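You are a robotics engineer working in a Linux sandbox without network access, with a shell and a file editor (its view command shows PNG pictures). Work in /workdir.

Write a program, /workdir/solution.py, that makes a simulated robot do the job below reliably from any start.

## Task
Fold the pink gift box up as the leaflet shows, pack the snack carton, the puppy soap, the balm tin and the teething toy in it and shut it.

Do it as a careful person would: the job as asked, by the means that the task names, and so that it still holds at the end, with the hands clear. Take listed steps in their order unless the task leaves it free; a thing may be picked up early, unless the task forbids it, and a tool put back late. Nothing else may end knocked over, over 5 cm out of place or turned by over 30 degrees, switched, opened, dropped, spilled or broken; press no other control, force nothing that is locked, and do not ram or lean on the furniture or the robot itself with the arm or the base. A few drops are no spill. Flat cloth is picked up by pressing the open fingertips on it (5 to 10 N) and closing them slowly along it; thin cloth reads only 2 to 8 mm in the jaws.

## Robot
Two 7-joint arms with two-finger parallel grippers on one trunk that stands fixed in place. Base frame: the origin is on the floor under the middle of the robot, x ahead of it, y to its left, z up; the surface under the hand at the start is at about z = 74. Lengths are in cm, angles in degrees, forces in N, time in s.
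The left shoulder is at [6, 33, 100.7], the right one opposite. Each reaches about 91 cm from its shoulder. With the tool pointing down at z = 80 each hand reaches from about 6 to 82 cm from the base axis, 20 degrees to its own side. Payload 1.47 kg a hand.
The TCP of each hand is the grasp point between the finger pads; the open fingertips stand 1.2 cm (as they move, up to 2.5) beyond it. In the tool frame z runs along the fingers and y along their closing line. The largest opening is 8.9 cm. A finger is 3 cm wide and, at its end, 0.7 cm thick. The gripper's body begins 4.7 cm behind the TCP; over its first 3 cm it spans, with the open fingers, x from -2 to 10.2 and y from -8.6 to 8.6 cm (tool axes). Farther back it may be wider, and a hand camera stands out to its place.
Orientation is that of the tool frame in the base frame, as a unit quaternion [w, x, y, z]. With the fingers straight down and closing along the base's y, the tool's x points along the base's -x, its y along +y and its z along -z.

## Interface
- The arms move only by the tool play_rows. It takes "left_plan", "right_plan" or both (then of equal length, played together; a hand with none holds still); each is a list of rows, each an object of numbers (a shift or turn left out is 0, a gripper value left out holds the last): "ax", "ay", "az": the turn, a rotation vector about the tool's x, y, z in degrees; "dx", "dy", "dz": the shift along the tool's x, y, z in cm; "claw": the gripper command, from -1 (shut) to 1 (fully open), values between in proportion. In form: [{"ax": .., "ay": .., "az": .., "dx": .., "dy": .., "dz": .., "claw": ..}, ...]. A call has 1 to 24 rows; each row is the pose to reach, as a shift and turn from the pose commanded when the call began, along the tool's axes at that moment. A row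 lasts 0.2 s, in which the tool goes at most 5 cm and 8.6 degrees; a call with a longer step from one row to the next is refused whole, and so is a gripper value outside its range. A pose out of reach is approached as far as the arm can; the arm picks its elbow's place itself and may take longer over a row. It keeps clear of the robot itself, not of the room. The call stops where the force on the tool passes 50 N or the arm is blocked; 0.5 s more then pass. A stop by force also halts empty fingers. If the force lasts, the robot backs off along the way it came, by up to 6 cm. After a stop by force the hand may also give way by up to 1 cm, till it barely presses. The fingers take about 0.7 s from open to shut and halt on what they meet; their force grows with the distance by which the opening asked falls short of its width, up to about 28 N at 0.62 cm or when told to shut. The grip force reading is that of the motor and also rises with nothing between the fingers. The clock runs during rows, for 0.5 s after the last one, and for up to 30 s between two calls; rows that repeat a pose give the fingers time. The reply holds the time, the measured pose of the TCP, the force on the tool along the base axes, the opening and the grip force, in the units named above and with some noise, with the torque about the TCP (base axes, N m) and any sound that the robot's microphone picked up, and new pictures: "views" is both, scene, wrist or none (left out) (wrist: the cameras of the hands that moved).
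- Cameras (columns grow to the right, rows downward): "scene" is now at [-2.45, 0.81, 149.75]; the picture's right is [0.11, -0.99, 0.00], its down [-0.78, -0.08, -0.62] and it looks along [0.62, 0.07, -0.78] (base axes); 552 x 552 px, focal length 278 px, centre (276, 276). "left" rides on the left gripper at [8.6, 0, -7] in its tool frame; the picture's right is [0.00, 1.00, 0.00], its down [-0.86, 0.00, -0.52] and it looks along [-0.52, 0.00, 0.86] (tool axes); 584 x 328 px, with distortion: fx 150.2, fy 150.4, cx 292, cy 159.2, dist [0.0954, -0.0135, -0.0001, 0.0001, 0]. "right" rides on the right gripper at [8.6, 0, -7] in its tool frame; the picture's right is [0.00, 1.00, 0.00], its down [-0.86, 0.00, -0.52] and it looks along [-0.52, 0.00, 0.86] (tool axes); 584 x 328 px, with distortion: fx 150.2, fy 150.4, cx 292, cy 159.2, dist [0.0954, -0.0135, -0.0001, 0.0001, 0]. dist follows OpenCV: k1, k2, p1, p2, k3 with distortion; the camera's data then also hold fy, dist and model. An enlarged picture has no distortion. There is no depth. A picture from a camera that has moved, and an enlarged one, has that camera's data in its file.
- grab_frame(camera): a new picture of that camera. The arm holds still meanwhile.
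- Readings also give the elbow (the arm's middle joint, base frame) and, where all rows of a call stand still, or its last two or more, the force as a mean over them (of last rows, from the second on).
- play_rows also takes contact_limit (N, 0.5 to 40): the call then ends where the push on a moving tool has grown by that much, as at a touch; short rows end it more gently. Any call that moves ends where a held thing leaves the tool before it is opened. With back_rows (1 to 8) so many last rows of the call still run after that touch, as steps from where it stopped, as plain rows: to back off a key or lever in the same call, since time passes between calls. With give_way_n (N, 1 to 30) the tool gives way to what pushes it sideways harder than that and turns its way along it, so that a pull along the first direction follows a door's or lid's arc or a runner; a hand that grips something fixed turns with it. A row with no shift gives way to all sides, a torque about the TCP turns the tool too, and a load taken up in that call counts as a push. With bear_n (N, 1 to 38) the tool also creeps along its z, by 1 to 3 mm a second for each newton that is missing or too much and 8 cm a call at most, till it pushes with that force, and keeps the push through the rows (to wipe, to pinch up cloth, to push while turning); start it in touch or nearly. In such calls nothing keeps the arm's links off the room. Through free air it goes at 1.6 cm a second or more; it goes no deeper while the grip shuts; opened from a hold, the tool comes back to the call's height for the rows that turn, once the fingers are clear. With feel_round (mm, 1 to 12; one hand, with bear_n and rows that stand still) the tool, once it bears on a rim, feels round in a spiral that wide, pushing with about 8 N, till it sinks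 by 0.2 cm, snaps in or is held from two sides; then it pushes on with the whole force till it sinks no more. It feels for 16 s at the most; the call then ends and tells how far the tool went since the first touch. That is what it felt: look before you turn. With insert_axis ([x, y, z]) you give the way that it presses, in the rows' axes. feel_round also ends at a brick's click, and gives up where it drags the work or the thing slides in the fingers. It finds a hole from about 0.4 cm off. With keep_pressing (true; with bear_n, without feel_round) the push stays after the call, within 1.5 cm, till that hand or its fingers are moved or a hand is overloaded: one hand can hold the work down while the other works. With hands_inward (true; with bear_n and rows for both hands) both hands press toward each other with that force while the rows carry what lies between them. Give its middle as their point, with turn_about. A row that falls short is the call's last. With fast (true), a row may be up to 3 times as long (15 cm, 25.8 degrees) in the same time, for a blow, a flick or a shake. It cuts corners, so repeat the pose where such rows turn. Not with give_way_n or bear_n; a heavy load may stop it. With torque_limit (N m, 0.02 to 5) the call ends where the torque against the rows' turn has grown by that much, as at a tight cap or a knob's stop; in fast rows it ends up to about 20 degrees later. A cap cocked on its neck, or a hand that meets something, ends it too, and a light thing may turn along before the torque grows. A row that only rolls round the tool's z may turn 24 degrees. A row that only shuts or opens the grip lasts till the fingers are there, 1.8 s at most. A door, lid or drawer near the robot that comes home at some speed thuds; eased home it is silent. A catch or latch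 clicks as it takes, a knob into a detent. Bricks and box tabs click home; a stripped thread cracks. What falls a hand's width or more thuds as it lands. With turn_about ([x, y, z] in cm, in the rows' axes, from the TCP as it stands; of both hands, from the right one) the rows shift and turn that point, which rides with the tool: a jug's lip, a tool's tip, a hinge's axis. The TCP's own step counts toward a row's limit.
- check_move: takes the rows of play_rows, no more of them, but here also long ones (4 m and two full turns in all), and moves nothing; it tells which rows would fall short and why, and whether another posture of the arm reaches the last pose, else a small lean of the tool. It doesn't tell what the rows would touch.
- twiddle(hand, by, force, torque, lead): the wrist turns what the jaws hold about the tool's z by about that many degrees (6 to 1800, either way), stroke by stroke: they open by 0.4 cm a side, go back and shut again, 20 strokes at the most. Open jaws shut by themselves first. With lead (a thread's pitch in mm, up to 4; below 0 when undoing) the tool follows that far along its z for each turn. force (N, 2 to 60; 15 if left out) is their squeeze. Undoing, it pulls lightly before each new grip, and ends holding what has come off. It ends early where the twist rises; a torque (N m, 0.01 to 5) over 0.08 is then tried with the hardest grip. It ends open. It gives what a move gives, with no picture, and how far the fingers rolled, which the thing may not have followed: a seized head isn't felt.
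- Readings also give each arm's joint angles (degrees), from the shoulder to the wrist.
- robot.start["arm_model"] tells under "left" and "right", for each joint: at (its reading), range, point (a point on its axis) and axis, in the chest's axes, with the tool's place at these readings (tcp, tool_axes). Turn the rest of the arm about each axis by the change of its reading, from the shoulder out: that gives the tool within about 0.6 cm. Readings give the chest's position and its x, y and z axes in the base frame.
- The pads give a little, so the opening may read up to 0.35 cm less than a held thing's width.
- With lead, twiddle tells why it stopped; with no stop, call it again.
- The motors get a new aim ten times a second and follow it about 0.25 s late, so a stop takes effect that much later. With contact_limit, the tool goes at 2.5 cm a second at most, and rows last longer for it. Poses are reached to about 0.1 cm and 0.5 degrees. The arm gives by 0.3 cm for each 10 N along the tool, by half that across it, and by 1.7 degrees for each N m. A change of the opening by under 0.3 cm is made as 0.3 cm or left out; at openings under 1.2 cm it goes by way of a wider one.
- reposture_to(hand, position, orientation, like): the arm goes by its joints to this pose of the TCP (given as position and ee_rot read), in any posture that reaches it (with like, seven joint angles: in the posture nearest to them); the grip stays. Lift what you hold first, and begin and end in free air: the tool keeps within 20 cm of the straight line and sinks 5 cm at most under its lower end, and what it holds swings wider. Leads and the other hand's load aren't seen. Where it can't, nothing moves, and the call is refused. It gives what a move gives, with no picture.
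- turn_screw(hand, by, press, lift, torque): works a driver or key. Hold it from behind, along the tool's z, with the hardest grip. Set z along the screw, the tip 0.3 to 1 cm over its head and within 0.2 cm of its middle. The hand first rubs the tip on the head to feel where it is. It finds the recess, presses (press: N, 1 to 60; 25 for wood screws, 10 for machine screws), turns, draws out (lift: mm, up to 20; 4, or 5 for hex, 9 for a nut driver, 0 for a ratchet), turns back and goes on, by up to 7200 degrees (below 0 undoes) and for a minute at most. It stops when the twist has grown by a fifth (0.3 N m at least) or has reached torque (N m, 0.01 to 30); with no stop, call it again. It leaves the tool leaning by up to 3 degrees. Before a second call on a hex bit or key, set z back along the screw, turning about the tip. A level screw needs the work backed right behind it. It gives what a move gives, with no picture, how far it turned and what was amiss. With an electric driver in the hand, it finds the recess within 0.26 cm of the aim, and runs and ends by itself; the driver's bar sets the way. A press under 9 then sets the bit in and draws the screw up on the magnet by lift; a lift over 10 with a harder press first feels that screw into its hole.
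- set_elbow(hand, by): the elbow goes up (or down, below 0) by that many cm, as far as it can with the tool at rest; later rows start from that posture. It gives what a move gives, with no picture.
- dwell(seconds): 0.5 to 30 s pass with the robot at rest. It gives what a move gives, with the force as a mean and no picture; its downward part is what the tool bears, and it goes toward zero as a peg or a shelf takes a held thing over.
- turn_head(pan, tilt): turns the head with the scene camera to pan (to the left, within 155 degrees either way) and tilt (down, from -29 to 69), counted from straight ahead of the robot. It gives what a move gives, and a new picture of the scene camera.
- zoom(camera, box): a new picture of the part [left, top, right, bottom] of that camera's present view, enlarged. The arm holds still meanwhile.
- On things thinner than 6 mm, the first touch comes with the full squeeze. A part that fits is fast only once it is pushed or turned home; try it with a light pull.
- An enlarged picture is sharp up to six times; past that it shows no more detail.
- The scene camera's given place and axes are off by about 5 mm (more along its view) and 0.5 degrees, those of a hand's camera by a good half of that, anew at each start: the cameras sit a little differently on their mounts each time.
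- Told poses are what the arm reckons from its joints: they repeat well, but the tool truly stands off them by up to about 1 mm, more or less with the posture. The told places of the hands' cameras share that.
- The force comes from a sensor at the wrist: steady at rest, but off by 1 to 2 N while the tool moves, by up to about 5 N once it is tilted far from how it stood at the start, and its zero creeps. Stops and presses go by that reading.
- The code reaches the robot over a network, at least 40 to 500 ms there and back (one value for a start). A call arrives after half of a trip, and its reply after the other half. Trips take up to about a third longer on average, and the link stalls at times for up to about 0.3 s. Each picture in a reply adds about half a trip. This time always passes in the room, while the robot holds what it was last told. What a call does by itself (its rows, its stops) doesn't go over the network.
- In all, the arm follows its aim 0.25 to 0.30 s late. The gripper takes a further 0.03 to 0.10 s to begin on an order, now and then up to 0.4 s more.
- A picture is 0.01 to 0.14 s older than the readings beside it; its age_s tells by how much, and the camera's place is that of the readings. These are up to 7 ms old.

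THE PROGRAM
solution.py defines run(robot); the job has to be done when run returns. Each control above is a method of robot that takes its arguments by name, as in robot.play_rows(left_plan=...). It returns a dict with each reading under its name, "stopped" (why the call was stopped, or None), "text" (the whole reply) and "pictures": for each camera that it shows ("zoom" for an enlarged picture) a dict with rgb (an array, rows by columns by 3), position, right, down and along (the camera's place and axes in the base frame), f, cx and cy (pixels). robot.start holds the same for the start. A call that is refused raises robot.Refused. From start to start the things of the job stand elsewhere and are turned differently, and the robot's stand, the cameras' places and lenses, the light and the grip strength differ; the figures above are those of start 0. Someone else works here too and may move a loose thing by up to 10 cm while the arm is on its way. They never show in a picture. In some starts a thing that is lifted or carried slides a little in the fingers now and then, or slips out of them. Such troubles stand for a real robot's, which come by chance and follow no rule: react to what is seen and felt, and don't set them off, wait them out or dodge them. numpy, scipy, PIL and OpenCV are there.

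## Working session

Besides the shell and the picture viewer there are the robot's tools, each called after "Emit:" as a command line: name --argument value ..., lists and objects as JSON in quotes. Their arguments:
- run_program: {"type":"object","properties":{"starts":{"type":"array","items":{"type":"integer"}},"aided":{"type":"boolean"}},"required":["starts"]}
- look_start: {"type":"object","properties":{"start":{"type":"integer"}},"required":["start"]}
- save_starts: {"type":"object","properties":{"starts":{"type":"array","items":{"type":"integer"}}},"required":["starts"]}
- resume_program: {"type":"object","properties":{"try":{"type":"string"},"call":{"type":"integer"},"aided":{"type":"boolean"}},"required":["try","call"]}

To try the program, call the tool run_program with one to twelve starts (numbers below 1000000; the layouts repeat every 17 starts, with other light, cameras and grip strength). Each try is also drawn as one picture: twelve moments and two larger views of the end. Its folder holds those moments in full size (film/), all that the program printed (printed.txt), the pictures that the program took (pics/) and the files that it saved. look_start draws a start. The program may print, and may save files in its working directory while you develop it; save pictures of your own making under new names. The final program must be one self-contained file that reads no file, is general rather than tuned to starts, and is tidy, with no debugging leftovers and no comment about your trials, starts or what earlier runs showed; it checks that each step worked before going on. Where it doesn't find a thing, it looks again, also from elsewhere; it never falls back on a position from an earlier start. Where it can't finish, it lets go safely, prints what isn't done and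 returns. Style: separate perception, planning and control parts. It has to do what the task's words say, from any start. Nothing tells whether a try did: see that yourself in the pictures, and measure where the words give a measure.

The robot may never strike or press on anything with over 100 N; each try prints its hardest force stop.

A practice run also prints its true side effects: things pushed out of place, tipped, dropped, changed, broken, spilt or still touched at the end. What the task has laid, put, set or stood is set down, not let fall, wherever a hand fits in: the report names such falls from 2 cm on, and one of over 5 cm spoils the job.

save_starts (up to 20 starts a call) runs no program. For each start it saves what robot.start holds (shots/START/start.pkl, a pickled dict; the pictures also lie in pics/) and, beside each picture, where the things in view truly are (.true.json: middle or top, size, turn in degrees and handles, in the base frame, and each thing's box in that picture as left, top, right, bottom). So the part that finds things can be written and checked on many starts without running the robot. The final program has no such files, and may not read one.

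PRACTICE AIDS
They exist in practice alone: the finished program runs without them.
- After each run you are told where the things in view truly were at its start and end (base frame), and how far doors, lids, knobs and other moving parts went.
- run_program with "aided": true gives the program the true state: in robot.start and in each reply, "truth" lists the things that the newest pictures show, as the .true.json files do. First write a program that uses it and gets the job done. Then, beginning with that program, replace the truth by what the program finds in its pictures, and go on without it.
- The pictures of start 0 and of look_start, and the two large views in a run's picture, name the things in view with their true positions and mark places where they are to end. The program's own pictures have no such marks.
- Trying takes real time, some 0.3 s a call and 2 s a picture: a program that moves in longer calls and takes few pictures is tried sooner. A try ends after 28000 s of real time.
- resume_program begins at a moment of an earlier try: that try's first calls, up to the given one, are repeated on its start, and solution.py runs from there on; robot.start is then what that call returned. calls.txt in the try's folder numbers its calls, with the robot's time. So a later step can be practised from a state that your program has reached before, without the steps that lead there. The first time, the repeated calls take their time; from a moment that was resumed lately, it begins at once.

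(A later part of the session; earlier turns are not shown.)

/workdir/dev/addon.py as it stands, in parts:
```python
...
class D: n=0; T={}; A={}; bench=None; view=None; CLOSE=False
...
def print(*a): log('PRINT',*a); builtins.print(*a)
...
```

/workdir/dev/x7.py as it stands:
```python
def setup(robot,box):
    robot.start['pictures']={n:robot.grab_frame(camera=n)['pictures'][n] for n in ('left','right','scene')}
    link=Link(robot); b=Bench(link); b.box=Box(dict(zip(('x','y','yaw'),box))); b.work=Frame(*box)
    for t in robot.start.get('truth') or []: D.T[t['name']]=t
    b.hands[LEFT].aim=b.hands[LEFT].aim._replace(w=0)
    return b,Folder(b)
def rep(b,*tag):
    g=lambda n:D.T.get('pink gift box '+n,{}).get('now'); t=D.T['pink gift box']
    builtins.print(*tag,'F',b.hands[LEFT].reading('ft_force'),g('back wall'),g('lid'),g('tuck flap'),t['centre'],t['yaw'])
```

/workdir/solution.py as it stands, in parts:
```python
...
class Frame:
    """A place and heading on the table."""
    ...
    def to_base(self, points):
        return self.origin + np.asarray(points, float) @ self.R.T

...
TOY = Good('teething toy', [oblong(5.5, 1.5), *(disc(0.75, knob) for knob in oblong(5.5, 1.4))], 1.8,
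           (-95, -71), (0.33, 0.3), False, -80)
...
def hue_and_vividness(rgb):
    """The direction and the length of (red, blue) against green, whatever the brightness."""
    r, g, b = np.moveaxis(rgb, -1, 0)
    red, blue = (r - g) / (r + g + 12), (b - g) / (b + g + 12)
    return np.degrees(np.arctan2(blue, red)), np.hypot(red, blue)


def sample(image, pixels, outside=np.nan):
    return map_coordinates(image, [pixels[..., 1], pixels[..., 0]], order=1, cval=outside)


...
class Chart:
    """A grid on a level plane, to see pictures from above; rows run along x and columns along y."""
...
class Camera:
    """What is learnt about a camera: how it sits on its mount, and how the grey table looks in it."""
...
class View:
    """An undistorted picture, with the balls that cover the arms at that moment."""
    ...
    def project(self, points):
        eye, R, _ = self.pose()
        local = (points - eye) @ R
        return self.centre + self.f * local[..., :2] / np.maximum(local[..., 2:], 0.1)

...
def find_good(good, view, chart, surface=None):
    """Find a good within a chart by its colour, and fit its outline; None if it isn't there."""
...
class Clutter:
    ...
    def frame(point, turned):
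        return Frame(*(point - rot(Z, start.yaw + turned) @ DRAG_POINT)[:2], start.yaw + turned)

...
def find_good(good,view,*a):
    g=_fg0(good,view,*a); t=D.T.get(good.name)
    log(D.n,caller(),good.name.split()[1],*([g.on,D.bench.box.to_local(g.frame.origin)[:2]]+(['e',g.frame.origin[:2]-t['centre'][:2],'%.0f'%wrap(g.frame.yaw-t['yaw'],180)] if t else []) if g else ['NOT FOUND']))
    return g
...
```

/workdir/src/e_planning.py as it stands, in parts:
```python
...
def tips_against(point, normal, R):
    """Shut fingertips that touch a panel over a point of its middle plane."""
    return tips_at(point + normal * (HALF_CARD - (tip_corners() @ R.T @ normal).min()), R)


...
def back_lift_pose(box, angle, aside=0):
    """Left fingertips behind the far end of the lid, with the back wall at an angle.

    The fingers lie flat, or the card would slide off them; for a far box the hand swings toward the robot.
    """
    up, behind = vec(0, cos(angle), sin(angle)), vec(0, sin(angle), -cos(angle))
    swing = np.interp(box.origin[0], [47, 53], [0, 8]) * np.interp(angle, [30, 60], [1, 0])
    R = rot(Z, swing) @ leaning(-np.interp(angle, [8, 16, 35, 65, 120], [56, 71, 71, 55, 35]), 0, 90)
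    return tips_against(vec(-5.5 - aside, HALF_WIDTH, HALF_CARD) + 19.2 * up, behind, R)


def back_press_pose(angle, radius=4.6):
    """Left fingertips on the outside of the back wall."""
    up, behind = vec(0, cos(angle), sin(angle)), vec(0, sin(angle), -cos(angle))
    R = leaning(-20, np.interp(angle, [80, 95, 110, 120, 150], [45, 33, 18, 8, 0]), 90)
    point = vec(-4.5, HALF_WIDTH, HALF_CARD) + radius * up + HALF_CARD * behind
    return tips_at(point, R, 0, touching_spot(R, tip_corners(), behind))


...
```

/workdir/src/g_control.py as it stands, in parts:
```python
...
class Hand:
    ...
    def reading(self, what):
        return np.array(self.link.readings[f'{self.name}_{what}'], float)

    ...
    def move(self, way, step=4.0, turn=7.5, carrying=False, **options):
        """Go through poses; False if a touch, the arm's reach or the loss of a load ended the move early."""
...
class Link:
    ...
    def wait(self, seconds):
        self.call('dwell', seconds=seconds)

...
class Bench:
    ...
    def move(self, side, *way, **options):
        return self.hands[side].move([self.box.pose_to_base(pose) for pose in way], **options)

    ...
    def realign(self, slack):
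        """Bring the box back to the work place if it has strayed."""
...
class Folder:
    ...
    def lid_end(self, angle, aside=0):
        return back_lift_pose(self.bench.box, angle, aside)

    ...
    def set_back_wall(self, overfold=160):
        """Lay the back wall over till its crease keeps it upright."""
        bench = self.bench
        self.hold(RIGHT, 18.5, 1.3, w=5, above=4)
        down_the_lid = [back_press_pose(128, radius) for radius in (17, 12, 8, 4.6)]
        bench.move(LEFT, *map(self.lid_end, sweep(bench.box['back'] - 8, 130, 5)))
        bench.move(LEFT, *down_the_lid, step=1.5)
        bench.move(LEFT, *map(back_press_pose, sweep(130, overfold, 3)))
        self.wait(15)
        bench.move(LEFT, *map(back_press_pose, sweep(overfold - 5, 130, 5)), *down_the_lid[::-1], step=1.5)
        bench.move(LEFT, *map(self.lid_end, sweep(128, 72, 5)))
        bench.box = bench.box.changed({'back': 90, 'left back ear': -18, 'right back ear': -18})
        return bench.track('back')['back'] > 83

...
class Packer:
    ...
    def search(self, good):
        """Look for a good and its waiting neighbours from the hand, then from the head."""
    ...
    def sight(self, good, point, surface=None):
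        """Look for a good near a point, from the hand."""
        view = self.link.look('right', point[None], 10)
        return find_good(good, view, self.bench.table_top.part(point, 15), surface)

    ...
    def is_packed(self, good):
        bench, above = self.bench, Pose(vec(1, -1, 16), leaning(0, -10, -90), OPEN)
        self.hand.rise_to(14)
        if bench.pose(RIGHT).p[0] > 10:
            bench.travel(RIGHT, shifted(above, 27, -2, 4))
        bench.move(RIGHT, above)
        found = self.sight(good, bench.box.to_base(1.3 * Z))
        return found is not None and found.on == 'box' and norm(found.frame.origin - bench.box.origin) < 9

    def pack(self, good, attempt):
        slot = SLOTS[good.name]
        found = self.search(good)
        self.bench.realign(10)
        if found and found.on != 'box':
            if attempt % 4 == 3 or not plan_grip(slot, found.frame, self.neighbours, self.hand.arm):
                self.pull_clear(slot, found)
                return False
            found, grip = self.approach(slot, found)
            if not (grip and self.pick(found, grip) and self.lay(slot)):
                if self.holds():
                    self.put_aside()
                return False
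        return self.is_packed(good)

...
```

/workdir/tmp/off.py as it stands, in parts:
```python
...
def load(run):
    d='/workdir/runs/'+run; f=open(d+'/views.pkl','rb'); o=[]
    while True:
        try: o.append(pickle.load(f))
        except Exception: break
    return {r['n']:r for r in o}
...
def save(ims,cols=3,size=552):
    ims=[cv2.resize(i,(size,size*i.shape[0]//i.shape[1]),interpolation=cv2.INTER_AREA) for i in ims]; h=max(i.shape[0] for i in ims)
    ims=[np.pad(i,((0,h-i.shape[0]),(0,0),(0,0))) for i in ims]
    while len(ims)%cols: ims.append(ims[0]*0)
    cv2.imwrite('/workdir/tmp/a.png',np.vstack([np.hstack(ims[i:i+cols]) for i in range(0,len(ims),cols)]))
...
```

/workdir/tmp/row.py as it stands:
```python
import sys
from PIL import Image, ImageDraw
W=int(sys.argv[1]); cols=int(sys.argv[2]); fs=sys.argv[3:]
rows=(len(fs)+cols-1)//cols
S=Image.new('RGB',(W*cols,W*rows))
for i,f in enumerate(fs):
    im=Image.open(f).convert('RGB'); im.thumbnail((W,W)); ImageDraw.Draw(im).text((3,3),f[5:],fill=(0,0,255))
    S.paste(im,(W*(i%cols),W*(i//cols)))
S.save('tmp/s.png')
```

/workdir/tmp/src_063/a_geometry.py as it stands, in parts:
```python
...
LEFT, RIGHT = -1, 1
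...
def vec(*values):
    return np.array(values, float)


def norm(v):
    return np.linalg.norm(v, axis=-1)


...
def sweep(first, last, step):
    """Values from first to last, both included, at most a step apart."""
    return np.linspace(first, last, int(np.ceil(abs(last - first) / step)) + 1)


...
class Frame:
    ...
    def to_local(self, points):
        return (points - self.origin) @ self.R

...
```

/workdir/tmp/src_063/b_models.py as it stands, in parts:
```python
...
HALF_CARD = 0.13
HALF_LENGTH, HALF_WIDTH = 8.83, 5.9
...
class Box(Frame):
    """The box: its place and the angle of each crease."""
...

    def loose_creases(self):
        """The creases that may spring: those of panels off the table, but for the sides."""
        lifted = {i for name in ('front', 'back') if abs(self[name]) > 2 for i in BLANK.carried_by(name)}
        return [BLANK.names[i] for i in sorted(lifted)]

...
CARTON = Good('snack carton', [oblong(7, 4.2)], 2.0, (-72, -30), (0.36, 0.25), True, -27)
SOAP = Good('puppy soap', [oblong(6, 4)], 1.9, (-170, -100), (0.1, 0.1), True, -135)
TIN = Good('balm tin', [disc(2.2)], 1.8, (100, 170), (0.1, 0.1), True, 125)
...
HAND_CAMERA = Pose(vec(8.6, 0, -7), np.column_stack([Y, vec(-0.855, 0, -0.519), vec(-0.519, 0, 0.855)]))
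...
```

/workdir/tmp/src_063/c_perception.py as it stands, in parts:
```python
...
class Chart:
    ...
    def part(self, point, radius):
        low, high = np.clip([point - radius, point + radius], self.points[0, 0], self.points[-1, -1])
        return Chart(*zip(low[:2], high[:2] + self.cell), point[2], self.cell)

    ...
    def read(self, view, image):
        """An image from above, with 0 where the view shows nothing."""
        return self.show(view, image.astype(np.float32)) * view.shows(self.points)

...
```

Emit:
resume_program --try "064_start5002" --call 55 --aided true

```text
start 5002: the program crashed; ended at 125 s after 16 calls; force stops 0; side effects: gift box right inner is still touched; picture: runs/071_start5002/film.png
truly, at the start (base frame, cm): pink gift box middle [55.9, 20.7, 74.1], turned -109.0 degrees; snack carton middle [70.8, -14.6, 75.8], turned 117.0 degrees; pink gift box inside top [56.2, 20.5, 74.3], turned -109.0 degrees; puppy soap middle [66.5, -21.1, 75.7], turned 124.0 degrees; balm tin middle [78.7, -14.7, 75.7], turned 120.0 degrees; teething toy middle [82.5, -8.3, 75.7], turned 125.0 degrees; pink gift box right front ear middle [44.1, 12.9, 74.1], turned to -0.0 degrees (shut 90.0, open 0.0); pink gift box front wall middle [47.6, 23.5, 74.1], turned to 0.0 degrees (shut 90.0, open 0.0); pink gift box right outer wall middle [52.1, 9.5, 74.1], turned to -0.0 degrees (shut 90.0, open 0.0); pink gift box right wall top middle [51.0, 6.5, 74.1], turned to 0.0 degrees (shut 90.0, open 0.0); pink gift box right inner wall middle [50.0, 3.4, 74.1], turned to 0.0 degrees (shut 90.0, open 0.0); pink gift box left front ear middle [51.2, 34.0, 74.1], turned to -0.0 degrees (shut 90.0, open 0.0); pink gift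 box right back ear middle [60.5, 7.4, 74.1], turned to 0.0 degrees (shut 90.0, open 0.0); pink gift box back wall middle [64.2, 17.8, 74.1], turned to -0.0 degrees (shut 90.0, open 0.0); pink gift box left outer wall middle [59.6, 31.8, 74.1], turned to -0.0 degrees (shut 90.0, open 0.0); pink gift box left wall top middle [60.7, 34.8, 74.1], turned to 0.0 degrees (shut 90.0, open 0.0)
truly, at the end (base frame, cm): pink gift box middle [41.8, 17.7, 74.2], turned -91.0 degrees; snack carton middle [70.8, -14.6, 75.8], turned 117.0 degrees; pink gift box inside top [42.2, 17.7, 74.3], turned -91.0 degrees; puppy soap middle [66.5, -21.1, 75.7], turned 124.0 degrees; balm tin middle [78.7, -14.7, 75.7], turned 120.0 degrees; teething toy middle [82.5, -8.3, 75.7], turned 125.0 degrees; pink gift box right inner wall middle [41.3, -0.5, 74.1], turned to 0.4 degrees (shut 90.0, open 0.0); pink gift box right wall top middle [41.4, 2.7, 74.1], turned to -0.4 degrees (shut 90.0, open 0.0); pink gift box right outer wall middle [41.5, 5.9, 74.2], turned to 0.0 degrees (shut 90.0, open 0.0); pink gift box right back ear middle [49.3, 6.4, 76.1], turned to 0.1 degrees (shut 90.0, open 0.0); pink gift box left lid wing middle [56.0, 27.2, 82.6], turned to 0.0 degrees (shut 90.0, open 0.0); pink gift box tuck flap middle [61.3, 17.2, 88.5], turned to 1.4 degrees (shut 90.0, open 0.0); pink gift box right front ear middle [32.8, 6.8, 74.1], turned to 0.0 degrees (shut 90.0, open 0.0); pink gift box lid middle [55.7, 17.3, 82.5], turned to 0.8 degrees (shut 90.0, open 0.0); pink gift box right lid wing middle [55.5, 7.5, 82.6], turned to 0.0 degrees (shut 90.0, open 0.0); pink gift box left back ear middle [49.9, 28.6, 76.1], turned to 0.0 degrees (shut 90.0, open 0.0)
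truly, parts that move: pink gift box right front ear turns from 90 (shut) to 0 (open) degrees: -0 at the start, -0 to -0 on the way, 0 at the end; pink gift box front wall turns from 90 (shut) to 0 (open) degrees: 0 at the start, -0.1 to 0 on the way, -0.1 at the end; pink gift box right outer wall turns from 90 (shut) to 0 (open) degrees: -0 at the start, -0 to 2.2 on the way, 0 at the end; pink gift box right wall top turns from 90 (shut) to 0 (open) degrees: 0 at the start, -0.4 to 1.1 on the way, -0.4 at the end; pink gift box right inner wall turns from 90 (shut) to 0 (open) degrees: 0 at the start, 0 to 0.8 on the way, 0.4 at the end; pink gift box left front ear turns from 90 (shut) to 0 (open) degrees: -0 at the start, -0 to -0 on the way, 0 at the end; pink gift box right back ear turns from 90 (shut) to 0 (open) degrees: 0 at the start, -0.3 to 0.1 on the way, 0.1 at the end; pink gift box back wall turns from 90 (shut) to 0 (open) degrees: -0 at the start, -0.8 to 30.8 on the way, 30.3 at the end
23:0.0 33:0.0 43:0.1 53:0.3 63:0.4 73:0.6 83:0.7 93:0.7 103:0.7
Traceback (most recent call last):
  File "solution.py", line 2028, in run
    b.move(LEFT,*[f.lid_end(a,aside) for a in sweep(100,28,10)]); builtins.print(aside,x,tl(),D.T['pink gift box back wall']['now'])
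                                                                                              ~~~^^^^^^^^^^^^^^^^^^^^^^^^^^^
KeyError: 'pink gift box back wall'
```

```bash
cd /workdir; cp -r src tmp/src_064; python3 - <<'E'
def sub(f, old, new):
    s=open(f).read(); assert s.count(old)==1,(f,old,s.count(old)); open(f,'w').write(s.replace(old,new))
e='src/e_planning.py'; g='src/g_control.py'
sub(e,'''for a far box the hand swings toward the robot.
    """
''','''for a far box the hand swings toward the robot.
    Past upright they go down and inward: that seats the blank, and keeps them from hooking the flap's edge.
    """
''')
sub(e,'''    return tips_against(vec(-5.5 - aside, HALF_WIDTH, HALF_CARD) + 19.2 * up, behind, R)
''','''    inward = np.interp(angle, [88, 104], [0, 1.5])
    return tips_against(vec(inward - 5.5 - aside, HALF_WIDTH, HALF_CARD) + (19.2 - 2.2 * inward) * up, behind, R)
''')
sub(g,"for radius in (17, 12, 8, 4.6)","for radius in (14.5, 12, 8, 4.6)")
E
cat > dev/x8.py <<'E'
def run(robot):
    b,f=setup(robot,(41.7,17.74,-91))
    def tl(): t=D.T['pink gift box']; return '%.1f/%.0fN'%(t['centre'][2]-74.2,norm(b.hands[LEFT].reading('ft_force')))
    for aside in (0.6,1.0,0.3,0,-0.5):
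        b.move(LEFT,f.lid_end(23,aside))
        b.move(LEFT,*[f.lid_end(a,aside) for a in sweep(23,88,5)]); x=[tl()]
        for a in (93,98,104): b.move(LEFT,f.lid_end(a,aside)); x.append(tl())
        b.move(LEFT,*[f.lid_end(a,aside) for a in sweep(100,28,5)]); builtins.print(aside,*x,tl(),D.T['pink gift box']['centre'])
    b.move(LEFT,*[f.lid_end(a,.5) for a in sweep(23,130,5)]); rep(b)
    down=[back_press_pose(128, r) for r in (14.5,12,8,4.6)]
    b.move(LEFT,*down,step=1.5); rep(b)
    b.move(LEFT, *map(back_press_pose, sweep(130, 160, 3))); f.wait(15); rep(b)
    b.move(LEFT, *map(back_press_pose, sweep(155, 130, 5)), *down[::-1], step=1.5); rep(b)
    for a in (120,110,104,98,92,86,72): b.move(LEFT,f.lid_end(a)); rep(b,a)
E
./mk x1 x7 x8
```

```text
2033 solution.py
```

Emit:
resume_program --try "064_start5002" --call 55 --aided true

```text
start 5002: the program ran to its end; ended at 203 s after 45 calls; force stops 0; side effects: gift box right inner is still touched; picture: runs/072_start5002/film.png
truly, at the start (base frame, cm): pink gift box middle [55.9, 20.7, 74.1], turned -109.0 degrees; snack carton middle [70.8, -14.6, 75.8], turned 117.0 degrees; pink gift box inside top [56.2, 20.5, 74.3], turned -109.0 degrees; puppy soap middle [66.5, -21.1, 75.7], turned 124.0 degrees; balm tin middle [78.7, -14.7, 75.7], turned 120.0 degrees; teething toy middle [82.5, -8.3, 75.7], turned 125.0 degrees; pink gift box right front ear middle [44.1, 12.9, 74.1], turned to -0.0 degrees (shut 90.0, open 0.0); pink gift box front wall middle [47.6, 23.5, 74.1], turned to 0.0 degrees (shut 90.0, open 0.0); pink gift box right outer wall middle [52.1, 9.5, 74.1], turned to -0.0 degrees (shut 90.0, open 0.0); pink gift box right wall top middle [51.0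, 6.5, 74.1], turned to 0.0 degrees (shut 90.0, open 0.0); pink gift box right inner wall middle [50.0, 3.4, 74.1], turned to 0.0 degrees (shut 90.0, open 0.0); pink gift box left front ear middle [51.2, 34.0, 74.1], turned to -0.0 degrees (shut 90.0, open 0.0); pink gift box right back ear middle [60.5, 7.4, 74.1], turned to 0.0 degrees (shut 90.0, open 0.0); pink gift box back wall middle [64.2, 17.8, 74.1], turned to -0.0 degrees (shut 90.0, open 0.0); pink gift box left outer wall middle [59.6, 31.8, 74.1], turned to -0.0 degrees (shut 90.0, open 0.0); pink gift box left wall top middle [60.7, 34.8, 74.1], turned to 0.0 degrees (shut 90.0, open 0.0)
truly, at the end (base frame, cm): pink gift box middle [41.7, 17.7, 74.2], turned -91.0 degrees; snack carton middle [70.8, -14.6, 75.8], turned 117.0 degrees; pink gift box inside top [42.1, 17.7, 74.3], turned -91.0 degrees; puppy soap middle [66.5, -21.1, 75.7], turned 124.0 degrees; balm tin middle [78.7, -14.7, 75.7], turned 120.0 degrees; teething toy middle [82.5, -8.3, 75.7], turned 125.0 degrees; pink gift box right inner wall middle [41.3, -0.5, 74.1], turned to 0.4 degrees (shut 90.0, open 0.0); pink gift box right wall top middle [41.4, 2.7, 74.1], turned to -0.4 degrees (shut 90.0, open 0.0); pink gift box right outer wall middle [41.5, 5.9, 74.2], turned to 0.0 degrees (shut 90.0, open 0.0); pink gift box right back ear middle [48.3, 6.6, 76.9], turned to -20.2 degrees (shut 90.0, open 0.0); pink gift box left lid wing middle [47.6, 27.4, 85.8], turned to 0.0 degrees (shut 90.0, open 0.0); pink gift box tuck flap middle [47.0, 17.6, 94.0], turned to 1.2 degrees (shut 90.0, open 0.0); pink gift box right front ear middle [32.8, 6.8, 74.1], turned to 0.0 degrees (shut 90.0, open 0.0); pink gift box right lid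 wing middle [47.2, 7.7, 85.8], turned to 0.0 degrees (shut 90.0, open 0.0); pink gift box lid middle [47.4, 17.6, 85.7], turned to 1.5 degrees (shut 90.0, open 0.0); pink gift box left back ear middle [48.7, 28.5, 76.9], turned to -20.2 degrees (shut 90.0, open 0.0)
truly, parts that move: pink gift box right front ear turns from 90 (shut) to 0 (open) degrees: -0 at the start, -0 to -0 on the way, 0 at the end; pink gift box front wall turns from 90 (shut) to 0 (open) degrees: 0 at the start, 0 to 0 on the way, 0 at the end; pink gift box right outer wall turns from 90 (shut) to 0 (open) degrees: -0 at the start, -0 to 2.4 on the way, 0 at the end; pink gift box right wall top turns from 90 (shut) to 0 (open) degrees: 0 at the start, -0.4 to 0.6 on the way, -0.4 at the end; pink gift box right inner wall turns from 90 (shut) to 0 (open) degrees: 0 at the start, 0 to 0.6 on the way, 0.4 at the end; pink gift box left front ear turns from 90 (shut) to 0 (open) degrees: -0 at the start, -0 to -0 on the way, -0 at the end; pink gift box right back ear turns from 90 (shut) to 0 (open) degrees: 0 at the start, -40.6 to 0 on the way, -20.2 at the end; pink gift box back wall turns from 90 (shut) to 0 (open) degrees: -0 at the start, -0 to 151.2 on the way, 118.8 at the end
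0.6 0.6/1N 0.4/1N 0.0/1N 0.0/1N 0.0/0N [41.8, 17.7, 74.2]
1.0 0.1/1N 0.0/1N 0.0/1N 0.0/1N 0.0/1N [41.8, 17.7, 74.2]
0.3 0.1/1N 0.0/1N 0.0/1N 0.0/1N 0.0/0N [41.8, 17.7, 74.2]
0 0.1/1N 0.0/1N 0.0/1N 0.0/1N 0.0/0N [41.8, 17.7, 74.2]
-0.5 0.1/1N 0.0/1N 0.0/1N 0.0/1N 0.0/0N [41.8, 17.7, 74.2]
F [0.8 0.4 0.9] 100.7 6.1 1.2 [41.8, 17.7, 74.2] -91.0
F [ 1.8 -0.6  1.3] 128.4 0.9 1.2 [41.8, 17.7, 74.2] -91.0
F [ 1.8  0.8 10.3] 151.2 0.9 1.2 [41.7, 17.7, 74.1] -91.0
F [0.2 0.  0.3] 127.0 2.2 1.2 [41.7, 17.7, 74.2] -91.0
120 F [ 0.4 -0.1  0.5] 118.8 2.2 1.2 [41.7, 17.7, 74.2] -91.0
110 F [0.2 0.  0.5] 118.8 2.2 1.2 [41.7, 17.7, 74.2] -91.0
104 F [0.  0.  0.3] 118.8 2.2 1.2 [41.7, 17.7, 74.2] -91.0
98 F [0.1 0.2 0. ] 118.8 1.8 1.2 [41.7, 17.7, 74.2] -91.0
92 F [-0.1  0.   0.2] 118.8 1.5 1.2 [41.7, 17.7, 74.2] -91.0
86 F [-0.1  0.   0.2] 118.8 1.5 1.2 [41.7, 17.7, 74.2] -91.0
72 F [0.2 0.2 0.2] 118.8 1.5 1.2 [41.7, 17.7, 74.2] -91.0
```

```bash
cd /workdir; python3 - <<'E'
def sub(f, old, new):
    s=open(f).read(); assert s.count(old)==1,(f,old,s.count(old)); open(f,'w').write(s.replace(old,new))
sub('src/e_planning.py','''    return tips_against(vec(inward - 5.5 - aside, HALF_WIDTH, HALF_CARD) + (19.2 - 2.2 * inward) * up, behind, R)
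''','''    point = vec(inward - 5.5 - aside, HALF_WIDTH, HALF_CARD) + (19.2 - 2.2 * inward) * up
    return tips_against(point, behind, R)
''')
E
./mk; awk 'length>110' solution.py; python3 tmp/dry.py 1 5 2>&1 | tail -5
cat > tmp/seq.py <<'E'
import sys,glob,json
for d in sorted(glob.glob(f'/workdir/runs/{sys.argv[1]}_*')):
    s=''
    for f in sorted(glob.glob(d+'/pics/*_zoom.json')):
        j=json.load(open(f)); s+='H' if j['position'][2]<140 else 'T' if j['f']<620 else '.'
    print(d.split('start')[1].ljust(6),s,sum('dwell' in l for l in open(d+'/calls.txt')))
E
python3 tmp/seq.py 063; python3 tmp/seq.py 064
```

```text
1919 solution.py
The gift box is folded, packed and shut.
  calls 396 t 910
start 5
The gift box is folded, packed and shut.
  calls 373 t 853
204    T.T.....HHH.T.......................HHH.HHHH.HHHH.HHHH.H........H 11
205    T.T...............HHH.T.........T..................HHH.HHHH.HHHH.HHHH.H........H 11
206    T.T.....HHH.T.......................HHH.HHHHHHH.HHHH.HHHH.H........H 11
207    T.T.....HHH.T..........................HHH.HHHH.HHHH.HHHH.H........H 11
208    T.T.....HHH.T..........................HHH.HHHHHHHHHHHHH.HHHH.HHHH.H.......T..H 11
209    T.T.....HHH.T.......................HHH.HHHHHHH.HHHH.HHHH.H........H 11
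210    T.T...........HHH.T.........T..................HHH.HHHH.HHHH.HHHH.H........H 11
211    T.T.......HHH.T.......................HHH.HHHH.HHHH.HHHH.H........H 11
212    T.T.....HHH.T.......................HHH.HHHH.HHHH.HHHH.H........H 11
213    T.T.....HHH.T.......................HHH.HHHH.HHHH.HHHH.H........H 11
214    T.T.........HHH.T..........................HHH.HHHHHHH.HHHH.HHHH.H.......T..H 11
215    T.T.....HHH.T.......................HHH.HHHH.HHHH.HHHH.H........H 11
208    T.T.....HHH.T..........................HHH.HHHH.HHHH.HHHH.H........H 11
216    T.T......HHH.T..........................HHH.HH...HHHHH.HHHH.HHHH.H...........H 11
217    T.T.....HHH.T.......................HHH.HHHH.HHHH.HHHH.H........H 11
218    T.T.....HHH.T.......................HHH.HHHH.HHHH.HHHH.H........H 11
219    T.T..........HHH.T.......................HHH.HHHH.HHHH.HHHH.H........H 11
220    T.T.....HHH.T.......................HHH.HHHH.HHHH.HHHH.H........H 11
5001   T.T.....HHH.T.......................HHH.HHHH.HHHH.HHHH.H........H 11
5002   T.T.....HHH.T........T..T..T.H.H. 1
5003   T.T.....HHH.T.......................HHH.HHHH.HHHH.HHHH.H........H 11
5004   T.T...........HHH.T.......................HHH.HHHHHHH.HHHH.HHTHHHH.H.......T..H 11
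5005   T.T........HHH.T.......................HHH.HHHH.HHHHHHH.HHHH.H........H 11
5006   T.T......HHH.T..........................HHH.HHHHHHH.HHHH.HHHH.H........H 11
```

```bash
cd /workdir; cat > tmp/odd.py <<'E'
import sys,glob,json,re,os
from PIL import Image, ImageDraw
rows=[]
for r in sys.argv[1:]:
  for d in sorted(glob.glob(f'/workdir/runs/{r}*')):
    s=''; fs=sorted(glob.glob(d+'/pics/*_zoom.json'))
    for f in fs:
        j=json.load(open(f)); s+='H' if j['position'][2]<140 else 'T' if j['f']<620 else '.'
    m=re.search(r'\.{15,}(H.*H)\.{4,}',s)
    if not m: continue
    a=m.start(1)
    for k in re.finditer(r'(?:[HT]|\.\.+)+',m[1]):
        if len(k[0])>(3 if k.start()==0 else 4):
            idx=list(range(a+k.start()+(k.start()>0),a+k.end()+1))
            for i in range(0,len(idx),8): rows.append([(d.split('start')[1],fs[n][:-4]+'png') for n in idx[i:i+8]])
W,H=200,113
S=Image.new('RGB',(W*8,H*len(rows)))
for y,row in enumerate(rows):
    for x,(n,f) in enumerate(row):
        im=Image.open(f).convert('RGB'); im.thumbnail((W,H)); ImageDraw.Draw(im).text((3,3),n+'/'+os.path.basename(f)[:3],fill=(0,0,255)); S.paste(im,(W*x,H*y))
S.save('/workdir/tmp/s.png')
E
python3 tmp/odd.py 063_start206 063_start209 064
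```

```text
(no output)
```

View /workdir/tmp/s.png

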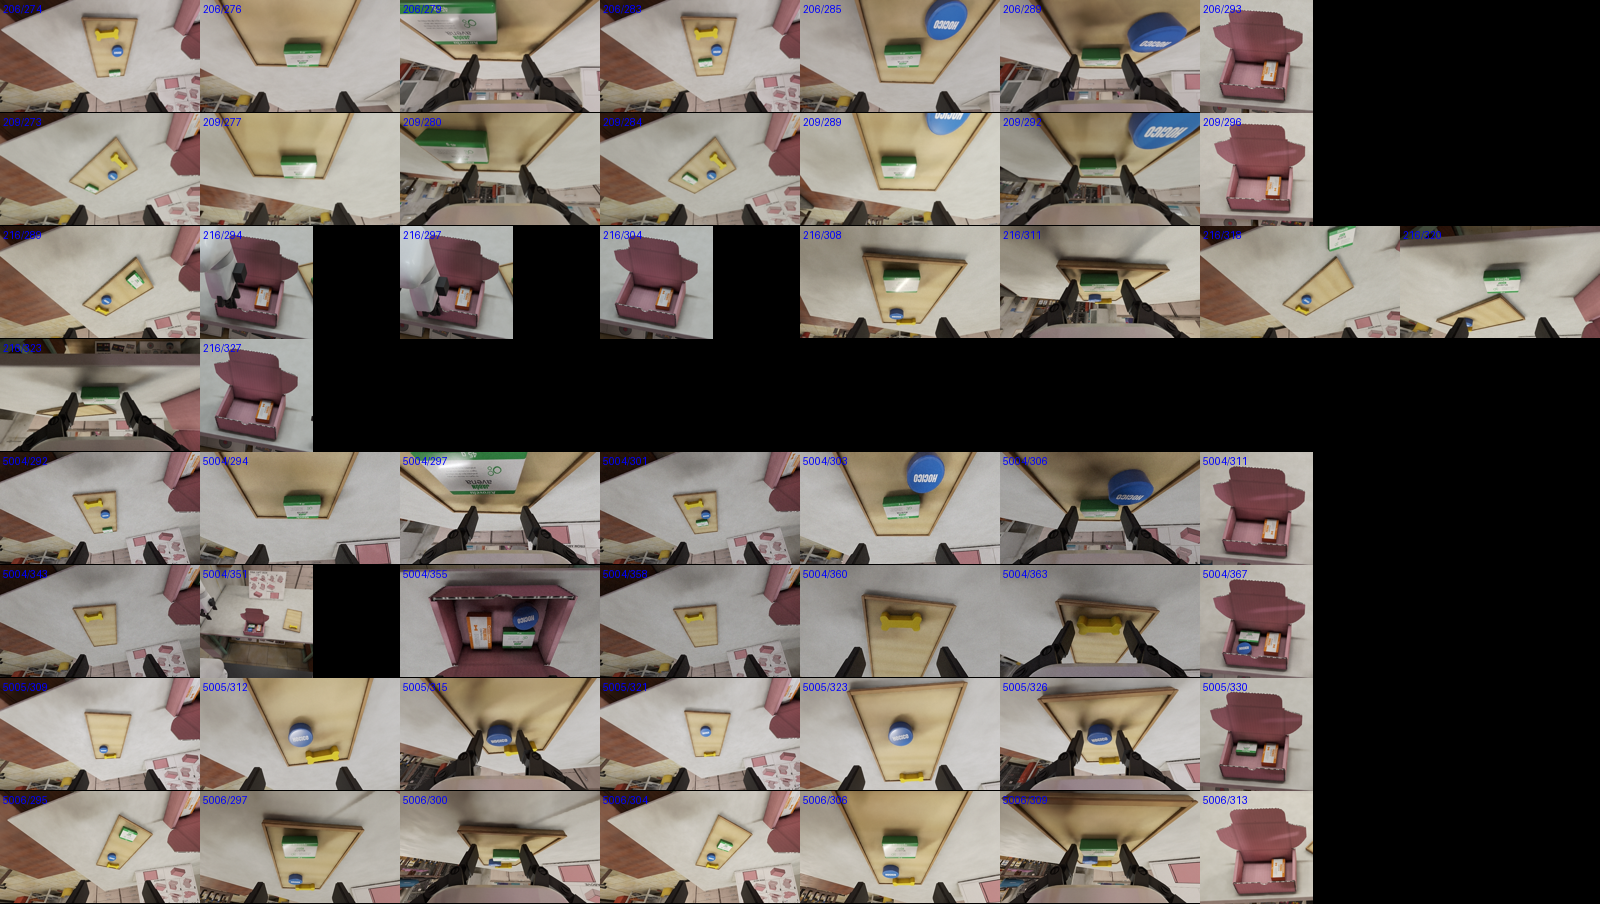

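```bash
cd /workdir; sed -n 270,277p solution.py; sed -n 372,378p solution.py; sed -n 466,479p solution.py; sed -n 716,724p solution.py; sed -n 1,40p tmp/reg.py; ls runs/064_start5004/pics | grep -E "^3[456].*png" | tr '\n' ' '
```

```text
CARTON = Good('snack carton', [oblong(7, 4.2)], 2.0, (-72, -30), (0.36, 0.25), True, -27)
SOAP = Good('puppy soap', [oblong(6, 4)], 1.9, (-170, -100), (0.1, 0.1), True, -135)
TIN = Good('balm tin', [disc(2.2)], 1.8, (100, 170), (0.1, 0.1), True, 125)
TOY = Good('teething toy', [oblong(5.5, 1.5), *(disc(0.75, knob) for knob in oblong(5.5, 1.4))], 1.8,
           (-95, -71), (0.33, 0.3), False, -80)

def hue_and_vividness(rgb):
    """The direction and the length of (red, blue) against green, whatever the brightness."""
    r, g, b = np.moveaxis(rgb, -1, 0)
    red, blue = (r - g) / (r + g + 12), (b - g) / (b + g + 12)
    return np.degrees(np.arctan2(blue, red)), np.hypot(red, blue)


class View:
    """An undistorted picture, with the balls that cover the arms at that moment."""

    def __init__(self, camera, picture, hull):
        self.camera, self.hull = camera, np.array(hull)
        self.f, self.centre = picture['f'], vec(picture['cx'], picture['cy']) - 0.5
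        self.told = Pose(np.array(picture['position']),
                         np.column_stack([picture['right'], picture['down'], picture['along']]))
        rgb = cv2.GaussianBlur(picture['rgb'].astype(np.float32), (0, 0), 0.8)
        camera.balance(Chart((50, 85), (-35, 55), cell=1).show(self, rgb).reshape(-1, 3))
        self.rgb = rgb * (170 / camera.grey)
        r, g, b = np.moveaxis(self.rgb, -1, 0)
        self.pink = np.clip((r - g + np.minimum(0, b - g + 3)) / 36, 0, 1.2)

def chart_table_top(view, edge):
    """A chart of the table top, at the height of the goods, from the table's right end on."""
    near = edge.origin[0] + 2
    chart = Chart((near, near + 40), (-44, -37))
    rgb = chart.show(view, view.rgb)
    table = (hue_and_vividness(rgb)[1] < 0.03) & (rgb.mean(axis=2) > 100) & view.shows(chart.points)
    right_end = chart.y[0, (table - 0.1).sum(axis=0).cumsum().argmin()]
    return Chart((near, near + 48), (right_end + 2, 55), TABLE + 1.5)

# regression of find_good on all run views (pack.*) and shots
exec(open('/workdir/tmp/off.py').read())
import collections
from multiprocessing import Pool
import os
GOODS=eval(os.environ.get('G','CARTON,SOAP,TIN,TOY')+',')
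def err(g,f,t):
    if f is None: return None
    return (norm(f.frame.origin[:2]-t['centre'][:2]),0 if g is TIN else abs(wrap(f.frame.yaw-t['yaw'],180)),f.on,f.merit)
def dorun(run):
    out=[]; R=load(run); T0=json.load(open(glob.glob('/workdir/shots/%d/pics/*scene.true.json'%(int(run.split('start')[1])%17))[0])); T0={t['name']:t for t in (T0 if isinstance(T0,list) else T0['things'])}; seen=collections.Counter()
    r0=[r for r in R.values() if r['who']=='calibrate.look_at_table']; e=list(R.values())[-1]['edge']; top=chart_table_top(view(r0[0]),Frame(**e)) if r0 else Chart((e['x']+2,e['x']+50),(-38,55),75.5)
    for n,r in R.items():
        who=r['who']
        if not who.startswith('pack.') or 'track' in who or who.endswith('lay'): continue
        seen[who]+=1
        if seen[who]>(5 if run[-2:] not in ("26","29") else 9): continue
        v=view(r)
        for g in GOODS:
            t=r['truth'].get(g.name)
            if not t: continue
            c=vec(*t['centre'])
            if not v.shows(c+np.array([(a,b,1) for a in(-2.5,2.5) for b in (-2.5,2.5)])).all() or c[2]>77: continue
            inbox=norm(c[:2]-(r['state']['x'],r['state']['y']))<9
            if inbox!=('is_packed' in who): continue
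            if 'sight' in who and not inbox and norm((c-r['hands'][RIGHT][0])[:2])>(4 if 'pick' in who else 12): continue
            ch=top if 'search' in who else top.part(c,15)
            out.append((run,n,who.split('.')[1],g.name.split()[1],err(g,find_good(g,v,ch),t)))
    return out
def doshot(d):
    out=[]; s=pickle.load(open(d+'/start.pkl','rb'))
    T={t['name']:t for t in (lambda j:j if isinstance(j,list) else j['things'])(json.load(open(d+'/pics/000_scene.true.json')))}
    for cam in ('scene','right'):
        p=dict(s['pictures'][cam]); c=Camera(cam,p,[1]*6)
        if cam!='scene':
            K=np.array([[p['f'],0,p['cx']-.5],[0,p.get('fy',p['f']),p['cy']-.5],[0,0,1]]); K2=K.copy(); K2[1,1]=p['f']
            p['rgb']=cv2.undistort(p['rgb'],K,np.array(p['dist']),None,K2)
        v=View(c,p,[b for sd,h in HAND.items() if h!=cam for b in ARM[sd].hull(vec(*s[h+'_joint angles']),Pose(vec(*s[h+'_position']),Rotation.from_quat(np.roll(s[h+'_ee_rot'],-1)).as_matrix(),8.9))])
        if cam=='scene': e=find_table_edge(v) or Frame(45,20,-90); top=chart_table_top(v,e); out.append((d[-3:],int(d.split('/')[-1])%17,'top',round(e.origin[0]),round(top.y.min())))
        for g in GOODS:
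340_zoom.png 343_zoom.png 351_zoom.png 355_zoom.png 358_zoom.png 360_zoom.png 363_zoom.png 367_zoom.png 
```

```bash
cd /workdir; cat > tmp/toy.py <<'E'
import sys,glob,json,numpy as np,cv2
sys.path.insert(0,'/workdir')
from solution import *
from PIL import Image
np.set_printoptions(precision=2,suppress=True)
def pic(f):
    j=json.load(open(f[:-3]+'json')); j['rgb']=np.array(Image.open(f).convert('RGB')); return j
def views(run):
    d='/workdir/runs/'+run+'/pics/'
    cams={n:Camera(n,pic(d+'000_%s.png'%n),[1]*6) for n in ('scene','left','right')}; h=0; out={}
    for f in sorted(glob.glob(d+'*_zoom.png')):
        p=pic(f); n='scene'
        if p['position'][2]<140: h+=1; n='left' if h==1 else 'right'
        v=out[f[-12:-9]]=View(cams[n],p,[(0,0,0,1)]); v.grey=cams[n].grey; v.name=n
    return out
if __name__=='__main__':
    V=views('064_start5004'); top=Chart((41,89),(-38,55),75.5)
    for n in ('343','351','358','360'):
        v=V[n]; f=find_good(TOY,v,top); print(n,v.grey,f and (round(f.merit,2),f.frame.origin,f.on))
        P=Frame(54.2,-22,-97,76.6).to_base(np.array([(u,w,0) for u in np.linspace(-2.5,2.5,11) for w in (-.3,0,.3)]))
        for name,pts in (('toy',P),('board',P+(6,0,-1.8))):
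            px=v.project(pts); c=np.column_stack([sample(v.rgb[...,k],px) for k in range(3)]); h,s=hue_and_vividness(c)
            print('  ',name,np.percentile(h,[10,50,90]),np.percentile(s,[10,50,90]),np.median(c,0))
E
python3 tmp/toy.py
```

```text
343 [166.61 165.36 163.5 ] (np.float32(0.89), array([ 54.59, -22.29,  74.8 ]), 'board')
   toy [-86.44 -86.01 -84.01] [0.49 0.51 0.53] [188.07 174.89  52.23]
   board [-71.99 -70.1  -67.63] [0.11 0.12 0.13] [171.99 157.35 122.85]
351 [182.9  178.22 169.67] (np.float32(0.83), array([ 53.41, -23.04,  74.8 ]), 'board')
   toy [-85.94 -81.58 -75.05] [0.16 0.29 0.45] [188.14 174.75  92.48]
   board [-72.27 -71.04 -69.89] [0.1  0.11 0.12] [185.55 172.3  139.26]
358 [161.74 160.57 158.83] (np.float32(0.88), array([ 54.66, -22.29,  74.8 ]), 'board')
   toy [-86.47 -85.95 -83.61] [0.51 0.52 0.53] [187.47 174.2   50.8 ]
   board [-70.76 -69.33 -67.03] [0.12 0.13 0.13] [171.42 156.95 122.56]
360 [164.65 163.47 161.67] (np.float32(0.91), array([ 54.44, -22.  ,  74.8 ]), 'board')
   toy [-83.85 -83.42 -83.07] [0.56 0.59 0.61] [155.05 135.37  30.76]
   board [-70.56 -68.9  -66.65] [0.12 0.13 0.14] [171.66 155.   118.92]
```

```bash
cd /workdir; cat > tmp/toy2.py <<'E'
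from toy import *
import re
from multiprocessing import Pool
def do(d):
    V=views(d.split('/')[-1]); top=Chart((41,89),(-38,55),75.5); out=[]
    for n,v in V.items():
        if v.name!='right' or int(n)<250: continue
        R=v.told.R@HAND_CAMERA.R.T; p=v.told.p-R@HAND_CAMERA.p
        if abs(p[2]-90)>.5 or p[1]<5: continue
        c=vec(p[0]+1,p[1]+1,75.3); s=[]
        for g in (CARTON,SOAP,TIN,TOY):
            f=find_good(g,v,top.part(c,15))
            s.append('%s%.1f'%('' if f.on=='box' else f.on.upper(),f.merit) if f else '-')
        out.append(n+':'+','.join(s))
    return d.split('start')[1],out
if __name__=='__main__':
    with Pool(6) as P:
        for n,o in P.map(do,[d for r in sys.argv[1:] for d in sorted(glob.glob(f'/workdir/runs/{r}*'))]): print(n,*o)
E
cd tmp; python3 toy2.py 064; cd ..; python3 tmp/row.py 500 2 runs/064_start5004/pics/340_zoom.png runs/064_start5004/pics/355_zoom.png; python3 -c "
from PIL import Image; Image.open('/workdir/tmp/s.png').crop((0,0,1000,282)).save('/workdir/tmp/s.png')"
```

```text
208 284:0.5,-,-,- 309:0.5,0.6,-,- 332:0.5,0.5,0.6,- 357:0.6,0.5,0.6,0.5
216 286:0.5,-,-,- 336:0.5,0.7,-,- 357:0.5,0.5,0.6,- 380:0.6,0.5,0.7,0.6
217 268:0.5,-,-,- 291:0.5,0.6,-,- 312:0.5,0.4,0.6,- 335:0.6,0.4,TABLE1.4,0.6
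218 270:0.5,-,-,- 291:0.5,0.6,-,- 312:0.5,0.5,0.6,- 333:0.6,0.5,0.6,0.6
219 289:0.4,-,-,- 311:0.5,0.6,-,- 332:0.5,0.4,0.6,- 356:0.5,0.4,0.6,0.6
220 275:0.5,-,-,- 296:0.5,0.7,-,- 317:0.5,0.5,0.6,- 338:0.6,0.5,0.6,0.6
5001 273:0.5,-,-,- 296:0.5,0.6,-,- 317:0.5,0.5,0.6,- 340:0.6,0.5,0.6,0.6
5002
5003 272:0.5,-,-,- 295:0.5,0.7,-,- 316:0.5,0.5,0.6,- 339:0.7,0.5,0.7,0.6
5004 288:0.5,-,-,- 319:0.5,0.7,-,- 340:0.5,0.5,0.6,- 355:0.5,0.5,0.6,- 376:0.6,0.5,0.6,0.6
5005 285:0.5,-,-,- 306:0.5,0.6,-,- 339:0.5,0.5,0.6,- 360:0.6,0.5,0.7,0.6
5006 291:0.5,-,-,- 322:0.5,0.7,-,- 343:0.5,0.6,0.7,- 364:0.6,0.5,0.7,0.6
```

View /workdir/tmp/s.png

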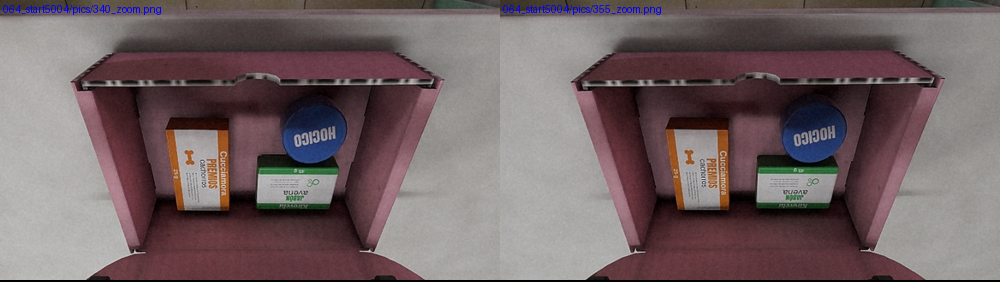

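```bash
cd /workdir; python3 - <<'E'
def sub(f, old, new):
    s=open(f).read(); assert s.count(old)==1,(f,old,s.count(old)); open(f,'w').write(s.replace(old,new))
g='src/g_control.py'
sub('src/b_models.py','''    def loose_creases(self):
''','''    def encloses(self, point):
        u, v, _ = self.to_local(point)
        return abs(u) < HALF_LENGTH - 1 and abs(v) < HALF_WIDTH - 0.5

    def loose_creases(self):
''')
sub(g,'''        found = self.sight(good, bench.box.to_base(1.3 * Z))
        return found is not None and found.on == 'box' and norm(found.frame.origin - bench.box.origin) < 9
''','''        found = self.sight(good, bench.box.to_base(1.3 * Z), 'box')
        return found is not None and bench.box.encloses(found.frame.origin)
''')
sub(g,'''        self.bench.realign(10)
        if found and found.on != 'box':
''','''        outside = found and not self.bench.box.encloses(found.frame.origin)
        self.bench.realign(10)
        if outside:
''')
E
./mk; python3 tmp/dry.py 1 5 2>&1 | tail -5
cat > tmp/toy3.py <<'E'
from toy import *
import pickle
from multiprocessing import Pool
def do(f):
    out=[]; p=open(f,'rb')
    while True:
        try: r=pickle.load(p)
        except EOFError: break
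        if 'is_packed' not in r['who']: continue
        c=Camera.__new__(Camera); c.__dict__=r['cams']['right']; v=View(c,{**r['pic'],'rgb':cv2.imdecode(r['pic']['rgb'],1)},r['hull']); b=Box(r['state']); top=Chart((r['edge']['x']+2,r['edge']['x']+50),(-38,55),75.5)
        for g in (CARTON,SOAP,TIN,TOY):
            s=find_good(g,v,top.part(b.to_base(1.3*Z),15),'box'); t=r['truth'].get(g.name)
            out.append((f.split('/')[3],r['n'],g.name,bool(t and b.encloses(vec(*t['centre']))),bool(s and b.encloses(s.frame.origin)),s and (*b.to_local(s.frame.origin)[:2],s.merit)))
    return out
if __name__=='__main__':
    with Pool(6) as P: R=sum(P.map(do,sorted(glob.glob('/workdir/runs/0[56]*/views.pkl'))),[])
    print(len(R)); 
    for r in R:
        if r[3]!=r[4]: print(r[:5],r[5] and np.array(r[5]))
    for g in (CARTON,SOAP,TIN,TOY):
        a=np.array([r[5] for r in R if r[2]==g.name and r[4]]); print(g.name,len(a),a.min(0),a.max(0))
E
cd tmp; python3 toy3.py 2>&1 | tail -30
```

```text
1924 solution.py
Not done: pack the goods, shut the box (could not pack the snack carton).
  calls 418 t 916
start 5
Not done: pack the goods, shut the box (could not pack the snack carton).
  calls 407 t 895
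648
snack carton 162 [3.12 1.57 0.41] [4.13 3.13 0.67]
puppy soap 119 [-3.75  3.09  0.43] [-3.18  4.25  0.68]
balm tin 81 [-4.68 -0.77  0.49] [-4.04 -0.11  0.68]
teething toy 43 [ 2.54 -3.2   0.44] [ 2.99 -2.53  0.66]
```

```bash
cd /workdir; grep -n -i -B1 -A6 "def fg\|find_good\|Sighting" tmp/dry.py | cut -c1-260 | head -30
```

```text
56-    def search_box(b,v): t=T['pink gift box']; return b.changed(dict(x=t['centre'][0],y=t['centre'][1],yaw=t['yaw']))
57:    def find_good(g,v,c,*a):
58-        t=T[g.name]
59-        if 'is_packed' in who() or 'inspect' in who():
60:            s=SLOTS[g.name]; m=c.points.mean(axis=(0,1)); return Sighting(g,1,Frame(m[0]+s.v,m[1]-s.u,-90+(s.across or 0),74.26),'box')
61:        return Sighting(g,1,Frame(*t['centre'][:2],t['yaw'],74.8),'board')
62-    EDGE={0:45.5,1:50.4}.get(n,39.6); r=Fake(n); print('start',n); run(r); print('  calls',r.n,'t %.0f'%r.r['t'])
```

```bash
cd /workdir; sed -i '60s/m=c.points.mean(axis=(0,1));/m=c.points.max(axis=(0,1))-15;/' tmp/dry.py; python3 tmp/dry.py 1 5 2>&1 | tail -5; ./mk; awk 'length>110' solution.py; cp solution.py tmp/solution_073.py; cp -r src tmp/src_073; python3 -c "print([(n,n%17) for n in range(7000,7024)])"
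```

```text
The gift box is folded, packed and shut.
  calls 396 t 910
start 5
The gift box is folded, packed and shut.
  calls 373 t 853
1924 solution.py
[(7000, 13), (7001, 14), (7002, 15), (7003, 16), (7004, 0), (7005, 1), (7006, 2), (7007, 3), (7008, 4), (7009, 5), (7010, 6), (7011, 7), (7012, 8), (7013, 9), (7014, 10), (7015, 11), (7016, 12), (7017, 13), (7018, 14), (7019, 15), (7020, 16), (7021, 0), (7022, 1), (7023, 2)]
```

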